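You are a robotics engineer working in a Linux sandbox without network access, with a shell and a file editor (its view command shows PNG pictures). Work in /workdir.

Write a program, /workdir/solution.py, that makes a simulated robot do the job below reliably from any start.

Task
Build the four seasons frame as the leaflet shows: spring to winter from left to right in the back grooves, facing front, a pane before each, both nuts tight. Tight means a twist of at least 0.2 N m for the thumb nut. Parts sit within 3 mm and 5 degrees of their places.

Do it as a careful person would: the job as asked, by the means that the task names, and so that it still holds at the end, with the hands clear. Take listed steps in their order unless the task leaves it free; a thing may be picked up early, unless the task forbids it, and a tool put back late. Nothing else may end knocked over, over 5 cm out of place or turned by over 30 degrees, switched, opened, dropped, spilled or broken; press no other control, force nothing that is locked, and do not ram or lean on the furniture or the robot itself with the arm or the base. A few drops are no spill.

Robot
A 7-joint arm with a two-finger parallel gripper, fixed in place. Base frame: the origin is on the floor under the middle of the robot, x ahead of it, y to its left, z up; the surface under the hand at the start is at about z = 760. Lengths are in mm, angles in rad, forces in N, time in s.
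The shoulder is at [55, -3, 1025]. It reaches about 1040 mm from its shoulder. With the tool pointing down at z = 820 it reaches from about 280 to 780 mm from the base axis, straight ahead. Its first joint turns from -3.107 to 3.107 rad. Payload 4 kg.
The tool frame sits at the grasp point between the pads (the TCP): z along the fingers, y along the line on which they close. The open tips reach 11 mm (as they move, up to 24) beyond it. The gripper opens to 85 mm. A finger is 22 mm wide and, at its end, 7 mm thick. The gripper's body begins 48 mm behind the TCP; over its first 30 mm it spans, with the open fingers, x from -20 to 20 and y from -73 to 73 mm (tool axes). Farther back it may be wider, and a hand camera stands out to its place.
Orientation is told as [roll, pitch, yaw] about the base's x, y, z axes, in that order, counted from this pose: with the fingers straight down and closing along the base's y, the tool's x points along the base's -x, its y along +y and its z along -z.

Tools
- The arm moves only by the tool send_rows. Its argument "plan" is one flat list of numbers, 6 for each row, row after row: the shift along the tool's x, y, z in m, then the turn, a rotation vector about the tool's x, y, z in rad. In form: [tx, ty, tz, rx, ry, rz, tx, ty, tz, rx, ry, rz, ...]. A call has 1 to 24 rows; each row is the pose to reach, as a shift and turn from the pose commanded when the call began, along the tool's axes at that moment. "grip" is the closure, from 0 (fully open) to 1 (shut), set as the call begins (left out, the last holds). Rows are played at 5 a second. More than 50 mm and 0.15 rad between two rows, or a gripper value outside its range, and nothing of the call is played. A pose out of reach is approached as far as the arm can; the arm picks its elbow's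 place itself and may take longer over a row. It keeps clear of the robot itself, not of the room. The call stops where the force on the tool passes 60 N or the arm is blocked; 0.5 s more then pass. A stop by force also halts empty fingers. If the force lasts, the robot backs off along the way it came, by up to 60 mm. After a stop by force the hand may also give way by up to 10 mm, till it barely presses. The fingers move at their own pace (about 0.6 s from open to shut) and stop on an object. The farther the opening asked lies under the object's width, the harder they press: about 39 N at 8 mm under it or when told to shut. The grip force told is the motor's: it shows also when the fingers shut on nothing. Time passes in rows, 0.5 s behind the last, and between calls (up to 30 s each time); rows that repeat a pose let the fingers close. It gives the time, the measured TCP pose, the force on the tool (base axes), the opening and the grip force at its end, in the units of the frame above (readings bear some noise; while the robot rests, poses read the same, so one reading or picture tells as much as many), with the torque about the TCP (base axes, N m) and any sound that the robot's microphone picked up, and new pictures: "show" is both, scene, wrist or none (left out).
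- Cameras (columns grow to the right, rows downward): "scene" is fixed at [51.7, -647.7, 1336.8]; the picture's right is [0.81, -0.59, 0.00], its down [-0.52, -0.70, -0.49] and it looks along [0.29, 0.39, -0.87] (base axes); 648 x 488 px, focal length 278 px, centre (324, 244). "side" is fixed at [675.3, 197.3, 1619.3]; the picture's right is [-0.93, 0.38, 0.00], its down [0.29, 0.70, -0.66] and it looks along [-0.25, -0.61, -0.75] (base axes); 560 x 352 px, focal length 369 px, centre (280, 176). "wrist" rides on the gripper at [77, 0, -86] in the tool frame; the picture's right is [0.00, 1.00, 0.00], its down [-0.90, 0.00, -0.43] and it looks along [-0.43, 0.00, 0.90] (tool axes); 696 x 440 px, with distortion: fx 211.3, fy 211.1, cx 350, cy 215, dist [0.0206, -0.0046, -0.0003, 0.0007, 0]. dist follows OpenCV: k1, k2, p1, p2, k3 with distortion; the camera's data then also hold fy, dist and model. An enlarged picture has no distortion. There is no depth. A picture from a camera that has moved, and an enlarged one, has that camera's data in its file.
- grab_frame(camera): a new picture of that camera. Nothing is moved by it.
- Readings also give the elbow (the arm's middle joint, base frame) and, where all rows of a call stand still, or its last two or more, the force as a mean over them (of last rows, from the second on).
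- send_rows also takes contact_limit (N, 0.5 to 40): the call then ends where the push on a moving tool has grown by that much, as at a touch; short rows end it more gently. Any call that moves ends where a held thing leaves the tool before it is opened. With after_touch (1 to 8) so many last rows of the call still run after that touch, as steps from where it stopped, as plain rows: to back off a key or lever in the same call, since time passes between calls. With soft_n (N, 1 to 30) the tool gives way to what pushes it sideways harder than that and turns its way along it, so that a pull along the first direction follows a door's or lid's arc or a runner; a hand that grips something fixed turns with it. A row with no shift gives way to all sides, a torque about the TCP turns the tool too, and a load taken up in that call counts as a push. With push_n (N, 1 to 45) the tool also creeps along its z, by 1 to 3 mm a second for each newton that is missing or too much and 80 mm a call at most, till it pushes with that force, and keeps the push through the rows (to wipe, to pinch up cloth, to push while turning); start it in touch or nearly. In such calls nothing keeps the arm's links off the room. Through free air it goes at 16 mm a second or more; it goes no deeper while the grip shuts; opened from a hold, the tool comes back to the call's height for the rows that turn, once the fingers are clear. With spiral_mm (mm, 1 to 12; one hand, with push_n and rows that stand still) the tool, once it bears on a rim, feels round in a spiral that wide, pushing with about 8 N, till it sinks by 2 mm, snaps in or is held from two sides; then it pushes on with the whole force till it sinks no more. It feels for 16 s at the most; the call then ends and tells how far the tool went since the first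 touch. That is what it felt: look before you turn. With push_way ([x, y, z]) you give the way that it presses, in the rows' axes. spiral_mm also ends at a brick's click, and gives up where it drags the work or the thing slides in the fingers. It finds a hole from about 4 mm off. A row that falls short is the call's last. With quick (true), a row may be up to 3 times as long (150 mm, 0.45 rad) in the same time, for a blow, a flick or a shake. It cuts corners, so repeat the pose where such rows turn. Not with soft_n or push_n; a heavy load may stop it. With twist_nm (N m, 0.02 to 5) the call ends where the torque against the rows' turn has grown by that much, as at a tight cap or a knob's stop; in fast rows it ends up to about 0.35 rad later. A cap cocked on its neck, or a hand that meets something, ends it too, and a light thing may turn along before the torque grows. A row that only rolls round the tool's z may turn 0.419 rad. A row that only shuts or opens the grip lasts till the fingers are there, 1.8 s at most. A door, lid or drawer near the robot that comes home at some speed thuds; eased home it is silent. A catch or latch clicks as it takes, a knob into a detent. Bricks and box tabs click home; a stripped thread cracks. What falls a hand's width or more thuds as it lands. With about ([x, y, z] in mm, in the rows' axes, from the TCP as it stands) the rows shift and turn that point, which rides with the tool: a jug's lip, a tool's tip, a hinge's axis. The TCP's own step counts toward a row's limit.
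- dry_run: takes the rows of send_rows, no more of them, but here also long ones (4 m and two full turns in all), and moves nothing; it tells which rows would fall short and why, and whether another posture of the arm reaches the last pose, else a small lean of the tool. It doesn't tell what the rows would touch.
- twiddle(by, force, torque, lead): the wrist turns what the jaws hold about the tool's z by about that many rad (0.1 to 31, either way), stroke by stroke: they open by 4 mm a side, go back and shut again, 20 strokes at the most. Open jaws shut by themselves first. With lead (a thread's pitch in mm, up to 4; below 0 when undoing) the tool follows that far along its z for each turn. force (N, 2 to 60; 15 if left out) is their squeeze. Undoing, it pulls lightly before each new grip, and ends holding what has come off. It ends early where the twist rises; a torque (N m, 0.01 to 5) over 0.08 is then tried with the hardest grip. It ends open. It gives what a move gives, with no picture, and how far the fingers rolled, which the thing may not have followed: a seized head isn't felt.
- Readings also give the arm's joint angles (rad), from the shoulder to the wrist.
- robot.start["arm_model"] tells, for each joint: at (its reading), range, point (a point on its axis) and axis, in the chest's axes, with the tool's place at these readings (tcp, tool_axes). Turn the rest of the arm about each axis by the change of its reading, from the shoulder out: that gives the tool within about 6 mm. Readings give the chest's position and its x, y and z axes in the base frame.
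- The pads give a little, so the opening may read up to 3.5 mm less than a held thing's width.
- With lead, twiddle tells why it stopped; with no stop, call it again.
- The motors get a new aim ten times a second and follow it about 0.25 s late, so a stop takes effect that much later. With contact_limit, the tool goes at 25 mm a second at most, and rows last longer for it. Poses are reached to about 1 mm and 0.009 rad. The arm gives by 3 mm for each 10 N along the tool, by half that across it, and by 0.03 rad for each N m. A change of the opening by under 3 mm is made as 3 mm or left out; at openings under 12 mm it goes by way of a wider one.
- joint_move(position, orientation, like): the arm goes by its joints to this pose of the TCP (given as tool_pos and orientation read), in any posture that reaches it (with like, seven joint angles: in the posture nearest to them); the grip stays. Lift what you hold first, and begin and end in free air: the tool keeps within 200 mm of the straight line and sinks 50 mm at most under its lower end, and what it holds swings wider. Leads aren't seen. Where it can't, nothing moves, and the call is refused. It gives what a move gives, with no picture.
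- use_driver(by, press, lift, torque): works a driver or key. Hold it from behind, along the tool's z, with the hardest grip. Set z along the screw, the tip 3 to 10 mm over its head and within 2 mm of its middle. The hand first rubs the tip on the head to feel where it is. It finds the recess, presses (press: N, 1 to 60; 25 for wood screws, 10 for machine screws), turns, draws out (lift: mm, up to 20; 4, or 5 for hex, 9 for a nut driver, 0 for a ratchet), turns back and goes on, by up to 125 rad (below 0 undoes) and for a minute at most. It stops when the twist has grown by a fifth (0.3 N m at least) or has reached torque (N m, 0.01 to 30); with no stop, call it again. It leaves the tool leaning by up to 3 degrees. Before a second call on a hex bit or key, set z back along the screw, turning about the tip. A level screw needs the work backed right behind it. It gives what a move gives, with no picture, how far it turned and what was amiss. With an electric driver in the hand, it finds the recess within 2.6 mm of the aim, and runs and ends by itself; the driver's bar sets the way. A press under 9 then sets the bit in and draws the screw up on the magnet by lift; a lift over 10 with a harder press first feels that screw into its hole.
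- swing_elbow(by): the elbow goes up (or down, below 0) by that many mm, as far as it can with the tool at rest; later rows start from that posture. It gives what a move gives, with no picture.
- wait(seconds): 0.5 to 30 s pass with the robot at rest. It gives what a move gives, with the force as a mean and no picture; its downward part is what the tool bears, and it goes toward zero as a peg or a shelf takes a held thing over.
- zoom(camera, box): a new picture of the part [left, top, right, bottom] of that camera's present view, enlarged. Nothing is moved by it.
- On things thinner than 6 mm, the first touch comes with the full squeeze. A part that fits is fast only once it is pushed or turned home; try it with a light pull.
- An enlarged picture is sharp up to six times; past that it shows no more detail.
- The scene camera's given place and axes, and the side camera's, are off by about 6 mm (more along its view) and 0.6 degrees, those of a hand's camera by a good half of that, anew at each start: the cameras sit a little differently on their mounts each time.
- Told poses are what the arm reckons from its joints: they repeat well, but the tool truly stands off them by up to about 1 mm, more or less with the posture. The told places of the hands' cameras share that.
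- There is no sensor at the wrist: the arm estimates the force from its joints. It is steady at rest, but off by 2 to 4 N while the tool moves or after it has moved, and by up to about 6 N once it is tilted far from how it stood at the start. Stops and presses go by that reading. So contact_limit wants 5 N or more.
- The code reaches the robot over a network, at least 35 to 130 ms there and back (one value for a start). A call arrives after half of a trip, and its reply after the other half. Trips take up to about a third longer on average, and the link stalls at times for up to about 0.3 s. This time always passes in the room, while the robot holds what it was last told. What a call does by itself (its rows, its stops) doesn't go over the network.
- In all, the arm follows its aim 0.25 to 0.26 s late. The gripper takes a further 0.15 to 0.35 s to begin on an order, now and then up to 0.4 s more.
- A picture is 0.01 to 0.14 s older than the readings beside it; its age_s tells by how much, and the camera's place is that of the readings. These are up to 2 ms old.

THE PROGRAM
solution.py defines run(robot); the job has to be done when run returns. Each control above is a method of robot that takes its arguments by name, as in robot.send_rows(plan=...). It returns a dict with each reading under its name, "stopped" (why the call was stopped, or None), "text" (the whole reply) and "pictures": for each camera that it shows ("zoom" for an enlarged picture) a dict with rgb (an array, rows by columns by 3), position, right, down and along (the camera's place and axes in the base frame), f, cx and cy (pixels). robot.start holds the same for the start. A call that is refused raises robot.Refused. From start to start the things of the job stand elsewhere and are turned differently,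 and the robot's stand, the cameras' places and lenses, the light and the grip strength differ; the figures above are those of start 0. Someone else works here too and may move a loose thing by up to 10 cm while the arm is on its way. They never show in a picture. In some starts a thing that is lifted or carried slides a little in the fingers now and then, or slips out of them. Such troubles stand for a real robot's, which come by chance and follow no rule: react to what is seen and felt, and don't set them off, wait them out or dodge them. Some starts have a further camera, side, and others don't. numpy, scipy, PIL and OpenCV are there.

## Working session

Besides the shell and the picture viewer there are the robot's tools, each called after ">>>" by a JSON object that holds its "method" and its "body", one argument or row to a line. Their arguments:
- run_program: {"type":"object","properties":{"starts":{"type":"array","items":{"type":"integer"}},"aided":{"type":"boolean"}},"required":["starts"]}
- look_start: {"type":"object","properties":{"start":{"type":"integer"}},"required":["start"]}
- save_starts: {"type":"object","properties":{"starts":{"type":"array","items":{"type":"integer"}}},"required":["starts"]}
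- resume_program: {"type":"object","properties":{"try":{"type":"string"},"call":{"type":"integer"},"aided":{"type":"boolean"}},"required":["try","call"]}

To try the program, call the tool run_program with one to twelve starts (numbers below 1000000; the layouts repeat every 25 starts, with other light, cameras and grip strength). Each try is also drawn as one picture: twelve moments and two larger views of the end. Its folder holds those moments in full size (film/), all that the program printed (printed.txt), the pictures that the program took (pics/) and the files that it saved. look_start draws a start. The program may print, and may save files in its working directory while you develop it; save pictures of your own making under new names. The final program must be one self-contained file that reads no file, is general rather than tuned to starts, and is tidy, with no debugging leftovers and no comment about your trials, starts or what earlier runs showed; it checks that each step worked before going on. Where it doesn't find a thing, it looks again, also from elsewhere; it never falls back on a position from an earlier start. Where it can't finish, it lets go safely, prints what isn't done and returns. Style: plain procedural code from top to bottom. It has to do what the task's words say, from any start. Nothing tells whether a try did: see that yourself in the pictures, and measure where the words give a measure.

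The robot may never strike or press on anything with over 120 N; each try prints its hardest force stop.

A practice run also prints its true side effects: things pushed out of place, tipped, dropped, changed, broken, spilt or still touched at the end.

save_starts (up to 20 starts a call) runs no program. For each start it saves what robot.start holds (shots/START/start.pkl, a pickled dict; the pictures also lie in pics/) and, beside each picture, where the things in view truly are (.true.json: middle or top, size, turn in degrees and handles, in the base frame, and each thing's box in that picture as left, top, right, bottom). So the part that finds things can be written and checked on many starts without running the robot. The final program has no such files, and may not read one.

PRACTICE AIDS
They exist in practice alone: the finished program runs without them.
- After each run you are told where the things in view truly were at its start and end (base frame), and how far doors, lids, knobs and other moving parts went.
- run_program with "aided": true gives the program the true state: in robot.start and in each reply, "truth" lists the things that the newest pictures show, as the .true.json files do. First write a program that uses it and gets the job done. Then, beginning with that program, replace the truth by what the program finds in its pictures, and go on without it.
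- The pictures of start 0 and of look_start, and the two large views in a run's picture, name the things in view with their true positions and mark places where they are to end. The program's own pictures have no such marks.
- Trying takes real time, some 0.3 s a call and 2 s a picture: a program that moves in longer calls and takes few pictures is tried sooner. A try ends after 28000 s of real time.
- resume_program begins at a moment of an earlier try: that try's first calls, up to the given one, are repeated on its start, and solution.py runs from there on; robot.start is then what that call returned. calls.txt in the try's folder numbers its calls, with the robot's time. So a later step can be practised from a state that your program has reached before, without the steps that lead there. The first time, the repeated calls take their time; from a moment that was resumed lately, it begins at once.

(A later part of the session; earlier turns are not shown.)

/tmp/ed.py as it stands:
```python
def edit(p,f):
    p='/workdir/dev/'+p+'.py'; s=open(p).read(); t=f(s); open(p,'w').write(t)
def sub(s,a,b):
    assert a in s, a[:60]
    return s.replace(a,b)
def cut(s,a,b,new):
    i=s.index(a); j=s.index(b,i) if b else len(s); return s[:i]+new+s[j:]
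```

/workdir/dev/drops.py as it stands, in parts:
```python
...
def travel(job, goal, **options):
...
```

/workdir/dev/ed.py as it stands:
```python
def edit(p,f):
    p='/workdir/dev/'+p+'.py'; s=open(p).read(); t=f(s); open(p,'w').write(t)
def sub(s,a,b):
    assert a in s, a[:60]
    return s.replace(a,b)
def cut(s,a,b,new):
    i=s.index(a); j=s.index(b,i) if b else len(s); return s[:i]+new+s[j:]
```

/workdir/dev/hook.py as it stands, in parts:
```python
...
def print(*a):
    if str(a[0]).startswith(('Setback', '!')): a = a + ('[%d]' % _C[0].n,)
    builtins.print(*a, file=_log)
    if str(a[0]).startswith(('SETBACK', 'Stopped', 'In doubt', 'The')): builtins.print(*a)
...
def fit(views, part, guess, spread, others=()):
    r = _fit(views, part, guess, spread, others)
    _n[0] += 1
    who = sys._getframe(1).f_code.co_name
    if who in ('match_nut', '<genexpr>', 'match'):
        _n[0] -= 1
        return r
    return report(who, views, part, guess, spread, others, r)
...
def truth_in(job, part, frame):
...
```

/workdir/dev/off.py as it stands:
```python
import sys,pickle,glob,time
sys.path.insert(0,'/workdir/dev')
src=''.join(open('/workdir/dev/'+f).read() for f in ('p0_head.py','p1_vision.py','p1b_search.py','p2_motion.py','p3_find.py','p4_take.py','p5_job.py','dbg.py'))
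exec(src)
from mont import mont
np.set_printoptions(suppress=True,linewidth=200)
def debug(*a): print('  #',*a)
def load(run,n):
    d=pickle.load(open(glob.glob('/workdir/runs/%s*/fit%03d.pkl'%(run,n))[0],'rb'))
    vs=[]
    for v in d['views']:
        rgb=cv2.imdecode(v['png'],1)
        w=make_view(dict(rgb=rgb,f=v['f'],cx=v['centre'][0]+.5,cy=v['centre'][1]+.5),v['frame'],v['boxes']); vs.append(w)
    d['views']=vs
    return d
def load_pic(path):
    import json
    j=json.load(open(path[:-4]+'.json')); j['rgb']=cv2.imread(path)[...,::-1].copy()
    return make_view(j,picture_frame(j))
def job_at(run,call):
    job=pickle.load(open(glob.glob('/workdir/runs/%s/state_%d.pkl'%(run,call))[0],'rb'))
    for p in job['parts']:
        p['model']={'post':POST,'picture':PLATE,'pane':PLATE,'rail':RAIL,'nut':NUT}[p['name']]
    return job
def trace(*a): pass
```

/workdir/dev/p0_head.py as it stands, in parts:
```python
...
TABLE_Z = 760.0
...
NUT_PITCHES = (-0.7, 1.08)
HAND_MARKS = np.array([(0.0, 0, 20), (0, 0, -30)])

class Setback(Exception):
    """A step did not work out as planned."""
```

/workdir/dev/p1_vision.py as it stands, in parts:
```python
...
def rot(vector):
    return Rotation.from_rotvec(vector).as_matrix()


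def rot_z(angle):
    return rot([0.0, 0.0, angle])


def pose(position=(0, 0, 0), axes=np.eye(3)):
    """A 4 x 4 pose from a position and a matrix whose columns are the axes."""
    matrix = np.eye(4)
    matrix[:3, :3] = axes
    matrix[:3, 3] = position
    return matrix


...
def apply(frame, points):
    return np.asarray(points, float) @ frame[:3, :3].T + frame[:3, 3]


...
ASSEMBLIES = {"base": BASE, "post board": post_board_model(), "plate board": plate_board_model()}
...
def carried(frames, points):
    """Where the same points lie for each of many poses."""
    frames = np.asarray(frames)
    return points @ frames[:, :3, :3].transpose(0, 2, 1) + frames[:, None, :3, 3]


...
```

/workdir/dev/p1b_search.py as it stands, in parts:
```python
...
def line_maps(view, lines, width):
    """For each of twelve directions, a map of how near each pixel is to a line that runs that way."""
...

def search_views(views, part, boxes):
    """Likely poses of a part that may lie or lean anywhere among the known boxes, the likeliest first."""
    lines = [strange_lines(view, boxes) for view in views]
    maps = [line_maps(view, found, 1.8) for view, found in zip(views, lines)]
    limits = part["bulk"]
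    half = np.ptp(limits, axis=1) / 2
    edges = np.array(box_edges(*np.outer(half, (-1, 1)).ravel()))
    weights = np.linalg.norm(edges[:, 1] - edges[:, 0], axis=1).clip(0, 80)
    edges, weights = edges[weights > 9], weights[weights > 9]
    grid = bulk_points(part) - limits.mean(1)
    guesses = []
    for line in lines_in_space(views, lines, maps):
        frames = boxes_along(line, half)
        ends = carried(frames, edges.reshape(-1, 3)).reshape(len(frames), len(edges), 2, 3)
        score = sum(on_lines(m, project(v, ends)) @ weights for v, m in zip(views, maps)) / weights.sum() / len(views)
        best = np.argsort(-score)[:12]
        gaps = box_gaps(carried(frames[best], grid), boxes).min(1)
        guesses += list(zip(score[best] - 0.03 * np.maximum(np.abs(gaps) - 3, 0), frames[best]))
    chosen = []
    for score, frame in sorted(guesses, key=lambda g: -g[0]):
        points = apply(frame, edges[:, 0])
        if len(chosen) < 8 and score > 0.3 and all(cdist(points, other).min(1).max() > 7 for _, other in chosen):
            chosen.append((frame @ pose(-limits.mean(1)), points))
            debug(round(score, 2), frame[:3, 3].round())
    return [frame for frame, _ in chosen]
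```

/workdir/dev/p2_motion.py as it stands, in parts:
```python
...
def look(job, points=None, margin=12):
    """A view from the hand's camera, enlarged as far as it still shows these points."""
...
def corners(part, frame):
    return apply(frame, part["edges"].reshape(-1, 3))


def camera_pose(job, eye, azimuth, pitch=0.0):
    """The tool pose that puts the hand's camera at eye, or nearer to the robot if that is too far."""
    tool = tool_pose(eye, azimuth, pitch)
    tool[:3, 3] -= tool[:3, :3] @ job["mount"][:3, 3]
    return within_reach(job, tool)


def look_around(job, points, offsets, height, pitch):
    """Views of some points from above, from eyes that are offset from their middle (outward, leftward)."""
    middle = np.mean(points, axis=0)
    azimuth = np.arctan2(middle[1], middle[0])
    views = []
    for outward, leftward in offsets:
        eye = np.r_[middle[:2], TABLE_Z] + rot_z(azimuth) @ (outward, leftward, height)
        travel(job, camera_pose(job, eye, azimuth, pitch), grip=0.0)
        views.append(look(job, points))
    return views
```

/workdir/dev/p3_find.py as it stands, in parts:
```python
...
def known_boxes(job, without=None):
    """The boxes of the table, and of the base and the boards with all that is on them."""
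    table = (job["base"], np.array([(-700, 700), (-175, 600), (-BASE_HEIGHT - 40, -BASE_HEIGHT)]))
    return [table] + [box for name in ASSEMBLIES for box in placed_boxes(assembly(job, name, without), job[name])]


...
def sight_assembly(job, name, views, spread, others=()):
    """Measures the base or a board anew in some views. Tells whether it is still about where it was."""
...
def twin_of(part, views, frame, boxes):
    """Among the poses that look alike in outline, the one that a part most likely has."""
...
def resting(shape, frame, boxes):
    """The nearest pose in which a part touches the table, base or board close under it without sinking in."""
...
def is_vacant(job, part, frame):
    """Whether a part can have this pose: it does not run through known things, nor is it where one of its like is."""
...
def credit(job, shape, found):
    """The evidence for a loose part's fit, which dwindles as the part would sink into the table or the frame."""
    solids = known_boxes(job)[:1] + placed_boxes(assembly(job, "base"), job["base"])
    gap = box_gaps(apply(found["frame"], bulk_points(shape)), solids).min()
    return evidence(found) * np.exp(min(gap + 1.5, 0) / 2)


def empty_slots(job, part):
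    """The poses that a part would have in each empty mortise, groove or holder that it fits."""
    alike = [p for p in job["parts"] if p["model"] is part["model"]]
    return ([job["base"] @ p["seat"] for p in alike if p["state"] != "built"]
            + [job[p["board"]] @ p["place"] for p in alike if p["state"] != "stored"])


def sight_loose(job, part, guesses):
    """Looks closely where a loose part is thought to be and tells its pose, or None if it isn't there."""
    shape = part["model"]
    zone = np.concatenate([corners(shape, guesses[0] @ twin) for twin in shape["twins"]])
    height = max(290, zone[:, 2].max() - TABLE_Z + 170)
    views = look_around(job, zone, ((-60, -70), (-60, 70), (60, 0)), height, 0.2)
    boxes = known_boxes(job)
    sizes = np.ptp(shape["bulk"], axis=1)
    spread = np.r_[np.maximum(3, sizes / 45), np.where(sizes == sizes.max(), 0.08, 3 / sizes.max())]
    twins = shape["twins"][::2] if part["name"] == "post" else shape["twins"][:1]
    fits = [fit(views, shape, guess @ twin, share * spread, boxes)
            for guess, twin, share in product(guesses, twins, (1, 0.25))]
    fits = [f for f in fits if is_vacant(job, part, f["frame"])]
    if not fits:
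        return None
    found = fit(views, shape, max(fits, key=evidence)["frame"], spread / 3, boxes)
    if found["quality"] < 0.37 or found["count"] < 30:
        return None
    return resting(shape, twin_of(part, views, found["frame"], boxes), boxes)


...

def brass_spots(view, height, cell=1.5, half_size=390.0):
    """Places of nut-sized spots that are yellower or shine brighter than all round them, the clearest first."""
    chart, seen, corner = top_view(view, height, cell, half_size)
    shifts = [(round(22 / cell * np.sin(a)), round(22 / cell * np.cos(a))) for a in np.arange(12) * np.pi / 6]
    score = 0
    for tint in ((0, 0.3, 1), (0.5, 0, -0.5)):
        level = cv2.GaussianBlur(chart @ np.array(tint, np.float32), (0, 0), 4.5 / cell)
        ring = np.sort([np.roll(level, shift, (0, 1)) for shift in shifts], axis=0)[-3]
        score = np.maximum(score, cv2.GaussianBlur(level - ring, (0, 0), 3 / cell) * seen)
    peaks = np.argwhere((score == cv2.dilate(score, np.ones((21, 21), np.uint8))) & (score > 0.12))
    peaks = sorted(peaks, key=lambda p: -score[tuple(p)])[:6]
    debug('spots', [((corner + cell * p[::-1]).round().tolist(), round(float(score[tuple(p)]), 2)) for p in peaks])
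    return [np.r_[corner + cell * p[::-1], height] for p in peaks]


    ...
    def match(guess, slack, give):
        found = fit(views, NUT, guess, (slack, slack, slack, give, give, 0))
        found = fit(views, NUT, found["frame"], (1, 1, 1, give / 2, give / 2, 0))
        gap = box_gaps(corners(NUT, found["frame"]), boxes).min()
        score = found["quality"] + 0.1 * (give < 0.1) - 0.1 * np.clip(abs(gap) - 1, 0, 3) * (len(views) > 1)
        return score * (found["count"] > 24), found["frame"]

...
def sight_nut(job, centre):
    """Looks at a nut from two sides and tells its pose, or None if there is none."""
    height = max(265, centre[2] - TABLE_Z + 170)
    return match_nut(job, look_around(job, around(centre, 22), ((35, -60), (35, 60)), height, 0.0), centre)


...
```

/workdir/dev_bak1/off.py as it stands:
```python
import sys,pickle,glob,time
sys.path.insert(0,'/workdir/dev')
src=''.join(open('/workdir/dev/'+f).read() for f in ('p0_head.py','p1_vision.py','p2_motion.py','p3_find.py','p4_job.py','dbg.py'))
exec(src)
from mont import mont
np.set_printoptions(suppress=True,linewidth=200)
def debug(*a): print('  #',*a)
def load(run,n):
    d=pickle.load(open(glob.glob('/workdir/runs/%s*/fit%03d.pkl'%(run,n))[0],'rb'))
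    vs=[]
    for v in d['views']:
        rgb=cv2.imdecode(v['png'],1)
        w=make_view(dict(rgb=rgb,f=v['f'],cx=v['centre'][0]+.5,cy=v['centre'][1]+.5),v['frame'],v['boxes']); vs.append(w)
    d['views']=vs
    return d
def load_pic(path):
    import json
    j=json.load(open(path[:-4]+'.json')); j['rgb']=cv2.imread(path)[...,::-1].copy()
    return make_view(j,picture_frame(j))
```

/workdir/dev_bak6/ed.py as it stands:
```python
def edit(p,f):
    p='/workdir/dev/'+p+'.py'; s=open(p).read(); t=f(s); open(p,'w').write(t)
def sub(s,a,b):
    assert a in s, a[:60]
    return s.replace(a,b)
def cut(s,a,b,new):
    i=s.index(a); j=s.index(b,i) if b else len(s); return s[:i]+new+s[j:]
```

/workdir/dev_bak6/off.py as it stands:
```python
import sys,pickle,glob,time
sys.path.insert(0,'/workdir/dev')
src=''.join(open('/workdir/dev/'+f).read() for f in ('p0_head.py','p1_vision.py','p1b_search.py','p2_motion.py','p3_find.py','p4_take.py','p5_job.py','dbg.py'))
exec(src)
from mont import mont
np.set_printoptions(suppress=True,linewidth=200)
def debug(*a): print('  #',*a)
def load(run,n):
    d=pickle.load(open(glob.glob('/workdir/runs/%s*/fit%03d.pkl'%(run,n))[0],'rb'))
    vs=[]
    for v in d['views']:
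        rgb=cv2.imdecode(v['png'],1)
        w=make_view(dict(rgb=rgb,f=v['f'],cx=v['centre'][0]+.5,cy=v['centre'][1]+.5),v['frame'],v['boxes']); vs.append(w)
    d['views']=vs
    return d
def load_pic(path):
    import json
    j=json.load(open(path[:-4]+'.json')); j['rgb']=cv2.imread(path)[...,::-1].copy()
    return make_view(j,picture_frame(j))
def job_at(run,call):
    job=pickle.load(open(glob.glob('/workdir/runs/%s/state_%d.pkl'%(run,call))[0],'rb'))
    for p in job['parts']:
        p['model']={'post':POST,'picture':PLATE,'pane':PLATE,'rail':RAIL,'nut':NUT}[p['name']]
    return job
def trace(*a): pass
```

```bash
cd /workdir && cat > /tmp/e.py <<'E'
exec(open('/workdir/dev/ed.py').read())
def f(s):
    s=sub(s,'''def search_views(views, part, boxes):
    """Likely poses of a part that may lie or lean anywhere among the known boxes, the likeliest first."""
''','''def search_views(views, part, boxes, width):
    """Likely poses of a part that may lie or lean anywhere among the known boxes, the likeliest first.

    width tells by how many pixels its edges may miss the lines in the pictures.
    """
''')
    s=sub(s,'line_maps(view, found, 1.8)','line_maps(view, found, width)')
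    s=sub(s,'len(chosen) < 8 and','len(chosen) < 14 and')
    s=sub(s,"            debug(round(score, 2), frame[:3, 3].round())\n","")
    return s
edit('p1b_search',f)
def f(s):
    s=cut(s,'def sight_loose','def brass_spots','''def match_loose(job, part, views, guesses):
    """The pose of a loose part that some close views show, or None."""
    shape, boxes = part["model"], known_boxes(job)
    sizes = np.ptp(shape["bulk"], axis=1)
    spread = np.r_[np.maximum(3, sizes / 45), np.where(sizes == sizes.max(), 0.08, 3 / sizes.max())]
    twins = shape["twins"][::2] if part["name"] == "post" else shape["twins"][:1]

    def merit(found):
        return credit(job, shape, found) * is_vacant(job, part, found["frame"])

    def matches(frames):
        return [fit(views, shape, frame @ twin, share * spread, boxes)
                for frame, twin, share in product(frames, twins, (1, 0.25))]

    best = max(matches(guesses), key=merit)
    if best["quality"] < 0.5:
        best = max([best] + matches(search_views(views, shape, boxes, 3.5)), key=merit)
    best = max(best, fit(views, shape, best["frame"], spread / 3, boxes), key=merit)
    debug('best', round(best["quality"], 2), best["count"], round(merit(best), 1))
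    if best["quality"] < (0.35 if part["name"] == "rail" else 0.41) or merit(best) < 8:
        return None
    return resting(shape, twin_of(part, views, best["frame"], boxes), boxes)


def sight_loose(job, part, guesses):
    """Looks closely where a loose part is thought to be and tells its pose, or None if it isn't there."""
    zone = np.concatenate([corners(part["model"], guesses[0] @ twin) for twin in part["model"]["twins"]])
    height = max(290, zone[:, 2].max() - TABLE_Z + 170)
    views = look_around(job, zone, ((-60, -70, 0.2), (-60, 70, 0.2), (60, 0, 0.2)), height)
    return match_loose(job, part, views, guesses)


def search_around(job, part, spot, eyes):
    """Looks for a loose part round a spot, first widely and then closely where it seems to be. Tells its pose or None."""
    shape = part["model"]
    zone = np.r_[spot[:2], TABLE_Z + 20] + [(x, y, 0) for x in (-130, 130) for y in (-130, 130)]
    views = look_around(job, zone, eyes, 350)
    for name in ASSEMBLIES:
        sight_assembly(job, name, views, (4, 4, 1, 0.002, 0.002, 0.012))
    boxes = known_boxes(job)
    guesses = [g for g in search_views(views, shape, boxes, 1.8) + empty_slots(job, part) if is_vacant(job, part, g)]
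    fits = [fit(views, shape, guess, (1, 1, 1, 0.015, 0.015, 0.015), boxes) for guess in guesses]
    fits.sort(key=lambda found: -credit(job, shape, found))
    debug('ranked', [(f["frame"][:3, 3].round().tolist(), round(float(f["quality"]), 2), f["count"]) for f in fits[:5]])
    guesses = [found["frame"] for found in fits if found["quality"] > 0.25]
    for _ in range(2):
        if not guesses:
            break
        middles = carried(guesses, shape["bulk"].mean(1)[None])[:, 0]
        near = np.linalg.norm(middles - middles[0], axis=1) < 40
        frame = sight_loose(job, part, np.array(guesses)[near][:4])
        if frame is not None:
            return frame
        guesses = list(np.array(guesses)[~near])
    return None


def find_loose(job, part):
    """The pose of a part that is out of its place: it is sought where it was last, then all over the work."""
    frame = sight_loose(job, part, [part["last seen"]]) if part.pop("set down", False) else None
    near = [part["last seen"][:3, 3], job["base"][:3, 3]]
    far = [apply(job["base"], (x, y, 0)) for x, y in ((-270, -40), (270, -40), (0, 130), (-270, 130), (270, 130))]
    searches = list(product(near, (FRONT_EYES, REAR_EYES))) + list(product(far, [FRONT_EYES]))
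    while frame is None:
        if not searches:
            raise Setback("a %s was not found" % part["name"])
        frame = search_around(job, part, *searches.pop(0))
    part["last seen"] = frame
    debug('found', part['name'], truth_in(job, part, frame))
    return frame


''')
    s=sub(s,'((35, -60), (35, 60)), height, 0.0)','((35, -60, 0), (35, 60, 0)), height)')
    return s
edit('p3_find',f)
def f(s):
    s=cut(s,'def look_around',None,'''def look_around(job, points, eyes, height):
    """Views of some points from above. Each eye tells its offset from their middle (outward, leftward) and a pitch."""
    middle = np.mean(points, axis=0)
    azimuth = np.arctan2(middle[1], middle[0])
    views = []
    for outward, leftward, pitch in eyes:
        eye = np.r_[middle[:2], TABLE_Z] + rot_z(azimuth) @ (outward, leftward, height)
        travel(job, camera_pose(job, eye, azimuth, pitch), grip=0.0)
        views.append(look(job, points))
    return views
''')
    return s
edit('p2_motion',f)
edit('p0_head',lambda s:sub(s,'HAND_MARKS =','''FRONT_EYES = ((-120, -110, 0.44), (-120, 110, 0.44), (10, 0, 0.3))
REAR_EYES = ((110, -110, -0.1), (110, 110, -0.1), (10, 0, 0.1))
HAND_MARKS ='''))
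E
python3 /tmp/e.py; cat > dev/t15.py <<'E'
# match_loose on recorded close views: mode 'bad' = guess rolled/shifted, 'own' = recorded first guess
exec(open('/workdir/dev/off.py').read())
import re
def debug(*a):
    global B
    if a[0]=='best': B=a[1:]
rng=np.random.default_rng(0); n=bad=0
for d in sorted(glob.glob('/workdir/runs/'+sys.argv[1])):
    state=None; last=None; first=None
    for l in open(d+'/log.txt'):
        m=re.match(r'== checkpoint call (\d+)',l)
        if m: state=int(m[1]); first=None
        if '# ranked' in l: first=None
        m=re.search(r'fit(\d+) sight_loose',l)
        if m: last=int(m[1]); first=first or last
        m=re.search(r"# found (\w+) \('(.*)', array\(\[(.*)\]",l)
        if m and m[1] in sys.argv[2]:
            run=d.split('/')[-1]; job=job_at(run,state); 
            part=[p for p in job['parts'] if p['state']!='built'][0]; part['state']='loose'
            if part['name']!=m[1]: continue
            D=load(run,last); shape=part['model']; mid=shape['bulk'].mean(1); part.setdefault('last seen',D['frame'])
            err=np.array([float(x) for x in m[3].split(',')])
            if sys.argv[3]=='bad': g=D['frame']@pose(mid+rng.normal(size=3)*5,rot((0,0,1.2)))@pose(-mid)
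            else: g=pickle.load(open(d+'/fit%03d.pkl'%first,'rb'))['guess']
            t=time.time(); F=match_loose(job,part,D['views'],[g]); n+=1
            e=None if F is None else cdist(apply(F,list(product(*shape['bulk']))),apply(D['frame'],list(product(*shape['bulk'])))).min(1).max().round(1)
            if e is None or e>2.5 or np.abs(err).max()>2.3: bad+=1; print(run,last,m[1],'old err',err,'moved',e,B,'%.0fs'%(time.time()-t),flush=True)
print(n,bad)
E
(timeout 560 python3 dev/t15.py '027_*' post bad > /tmp/o1 &  timeout 560 python3 dev/t15.py '027_*' picture,pane,rail own > /tmp/o2; wait); cat /tmp/o1 /tmp/o2 | sed 's/np.float64//g'
```

```text
027_start114 141 post old err [-0.  -0.2 -0.5] moved 5.9 ((0.47), 457, (47.6)) 16s
027_start230 31 post old err [-0.2 -0.5  0.5] moved 14.3 ((0.73), 290, (111.6)) 12s
027_start231 135 post old err [-1.   1.3 -0.3] moved 3.8 ((0.53), 288, (30.1)) 10s
027_start237 45 post old err [-0.1 -0.2 -0. ] moved 14.3 ((0.69), 250, (82.8)) 11s
027_start238 131 post old err [-9.9 -8.5 11.4] moved 16.6 ((0.55), 497, (82.8)) 14s
027_start238 198 post old err [12.  -5.6 10.4] moved 12.0 ((0.57), 491, (88.7)) 14s
027_start238 244 post old err [-9.6 -9.9 11.2] moved 16.9 ((0.59), 481, (100.6)) 14s
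027_start238 354 post old err [  7.  -53.   26.4] moved None ((0.25), 152, (2.4)) 3s
027_start238 467 post old err [  7.4 -52.5  20.4] moved None ((0.26), 57, (1.0)) 3s
027_start238 564 post old err [  7.4 -52.6  25.2] moved None ((0.26), 175, (3.0)) 3s
027_start238 623 post old err [11.9 -5.2 10. ] moved 12.4 ((0.58), 480, (94.5)) 1s
027_start238 669 post old err [-12.3  -4.   10. ] moved 13.1 ((0.49), 486, (56.5)) 14s
027_start238 707 post old err [11.9  3.6  9.4] moved 12.8 ((0.59), 498, (100.1)) 14s
027_start238 829 post old err [  6.8 -52.4  24.7] moved None ((0.25), 142, (2.3)) 3s
027_start238 938 post old err [  9.7  52.3 -67.3] moved None ((0.15), 257, (0.9)) 3s
027_start238 1061 post old err [ 37.2 -55.3  36.8] moved None ((0.34), 333, (13.1)) 4s
40 16
027_start109 172 rail old err [ 0.4  0.3 -0.7] moved 2.6 ((0.57), 242, (31.5)) 1s
027_start109 184 rail old err [-0.3  0.4 -1.2] moved 2.6 ((0.51), 264, (23.4)) 1s
027_start110 105 picture old err [-1.1  0.6 -0.1] moved 4.1 ((0.69), 119, (12.0)) 1s
027_start110 125 picture old err [-1.   0.6 -0.3] moved 3.1 ((0.73), 179, (36.8)) 1s
027_start114 239 picture old err [-1.   2.6  0.2] moved None ((0.17), 191, (0.9)) 2s
027_start114 289 pane old err [-0.6  2.  -0. ] moved 28.4 ((0.49), 158, (18.5)) 6s
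027_start114 294 pane old err [ 0.9  1.2 -4.3] moved 0.3 ((0.62), 151, (36.4)) 0s
027_start114 314 pane old err [-0.4 -0.5  0. ] moved 41.5 ((0.56), 112, (9.1)) 0s
027_start230 86 picture old err [-0.2  0.6  0.4] moved 2.6 ((0.7), 153, (29.9)) 1s
027_start230 98 picture old err [-0.5  0.6 -0. ] moved 2.8 ((0.69), 145, (27.5)) 1s
027_start230 131 picture old err [ 0.4  0.6 -0.3] moved 3.0 ((0.7), 152, (33.0)) 1s
027_start231 197 picture old err [0.3 0.6 0.1] moved 3.0 ((0.6), 145, (19.8)) 1s
027_start231 209 picture old err [0.4 0.6 0.3] moved 2.9 ((0.65), 148, (23.8)) 1s
027_start231 252 picture old err [ 0.1  0.6 -0. ] moved 3.0 ((0.62), 180, (22.9)) 1s
027_start231 261 picture old err [-0.1  0.6 -1.2] moved 3.9 ((0.58), 151, (30.2)) 1s
027_start231 291 picture old err [-0.2  0.6 -0.3] moved 2.9 ((0.64), 145, (20.9)) 1s
027_start231 419 rail old err [ 0.3 -0.6  2.1] moved 8.6 ((0.47), 256, (25.8)) 12s
027_start232 89 picture old err [ 0.1  0.6 -0.1] moved 2.8 ((0.63), 184, (25.0)) 0s
027_start232 142 pane old err [ 0.9 -2.2  0.3] moved 6.5 ((0.58), 186, (36.8)) 0s
027_start233 145 picture old err [ 0.3  0.6 -0.2] moved 2.9 ((0.67), 146, (25.0)) 1s
027_start234 86 picture old err [-0.3  2.4  0.1] moved 7.1 ((0.52), 122, (17.2)) 1s
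027_start235 131 picture old err [-0.1  2.8  0.2] moved None ((0.72), 92, (0.0)) 0s
027_start236 164 rail old err [-0.5  0.1  2.8] moved 6.8 ((0.5), 277, (34.8)) 1s
027_start237 192 pane old err [1.6 2.1 0. ] moved 5.5 ((0.61), 114, (25.9)) 0s
027_start237 242 rail old err [ 0.3 -0.2 -1.5] moved 3.8 ((0.52), 290, (40.1)) 11s
166 25
```

```bash
cd /workdir && sed -i 's|np.exp(min(gap + 1.5, 0) / 2)|np.exp(min(gap + 3, 0) / 1.5)|' dev/p3_find.py && cat dev/build.sh && sed -n 80,120p dev/hook.py && bash dev/build.sh && python3 -c "import ast;ast.parse(open('solution.py').read())" && python3 -m pyflakes solution.py 2>&1 | head
```

```text
#!/bin/bash
cd /workdir
cat dev/p0_head.py dev/p1_vision.py dev/p1b_search.py dev/p2_motion.py dev/p3_find.py dev/p4_take.py dev/p5_job.py > solution.py
if [ "$1" != final ]; then cat dev/dbg.py dev/hook.py $1 >> solution.py; fi
python3 -c "import ast;ast.parse(open('/workdir/solution.py').read())"
    return guarded(_run, c, c)
def guarded(f, arg, c):
    try:
        f(arg)
        print('ALL DONE')
    except Setback as e:
        import traceback
        print('SETBACK at call', c.n, e, [fr.name for fr in traceback.extract_tb(e.__traceback__)])
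        for cam in ('wrist', 'scene'):
            r = c.grab_frame(camera=cam)
def debug(*a):
    print('  #', *a)
python3.13: No module named pyflakes
```

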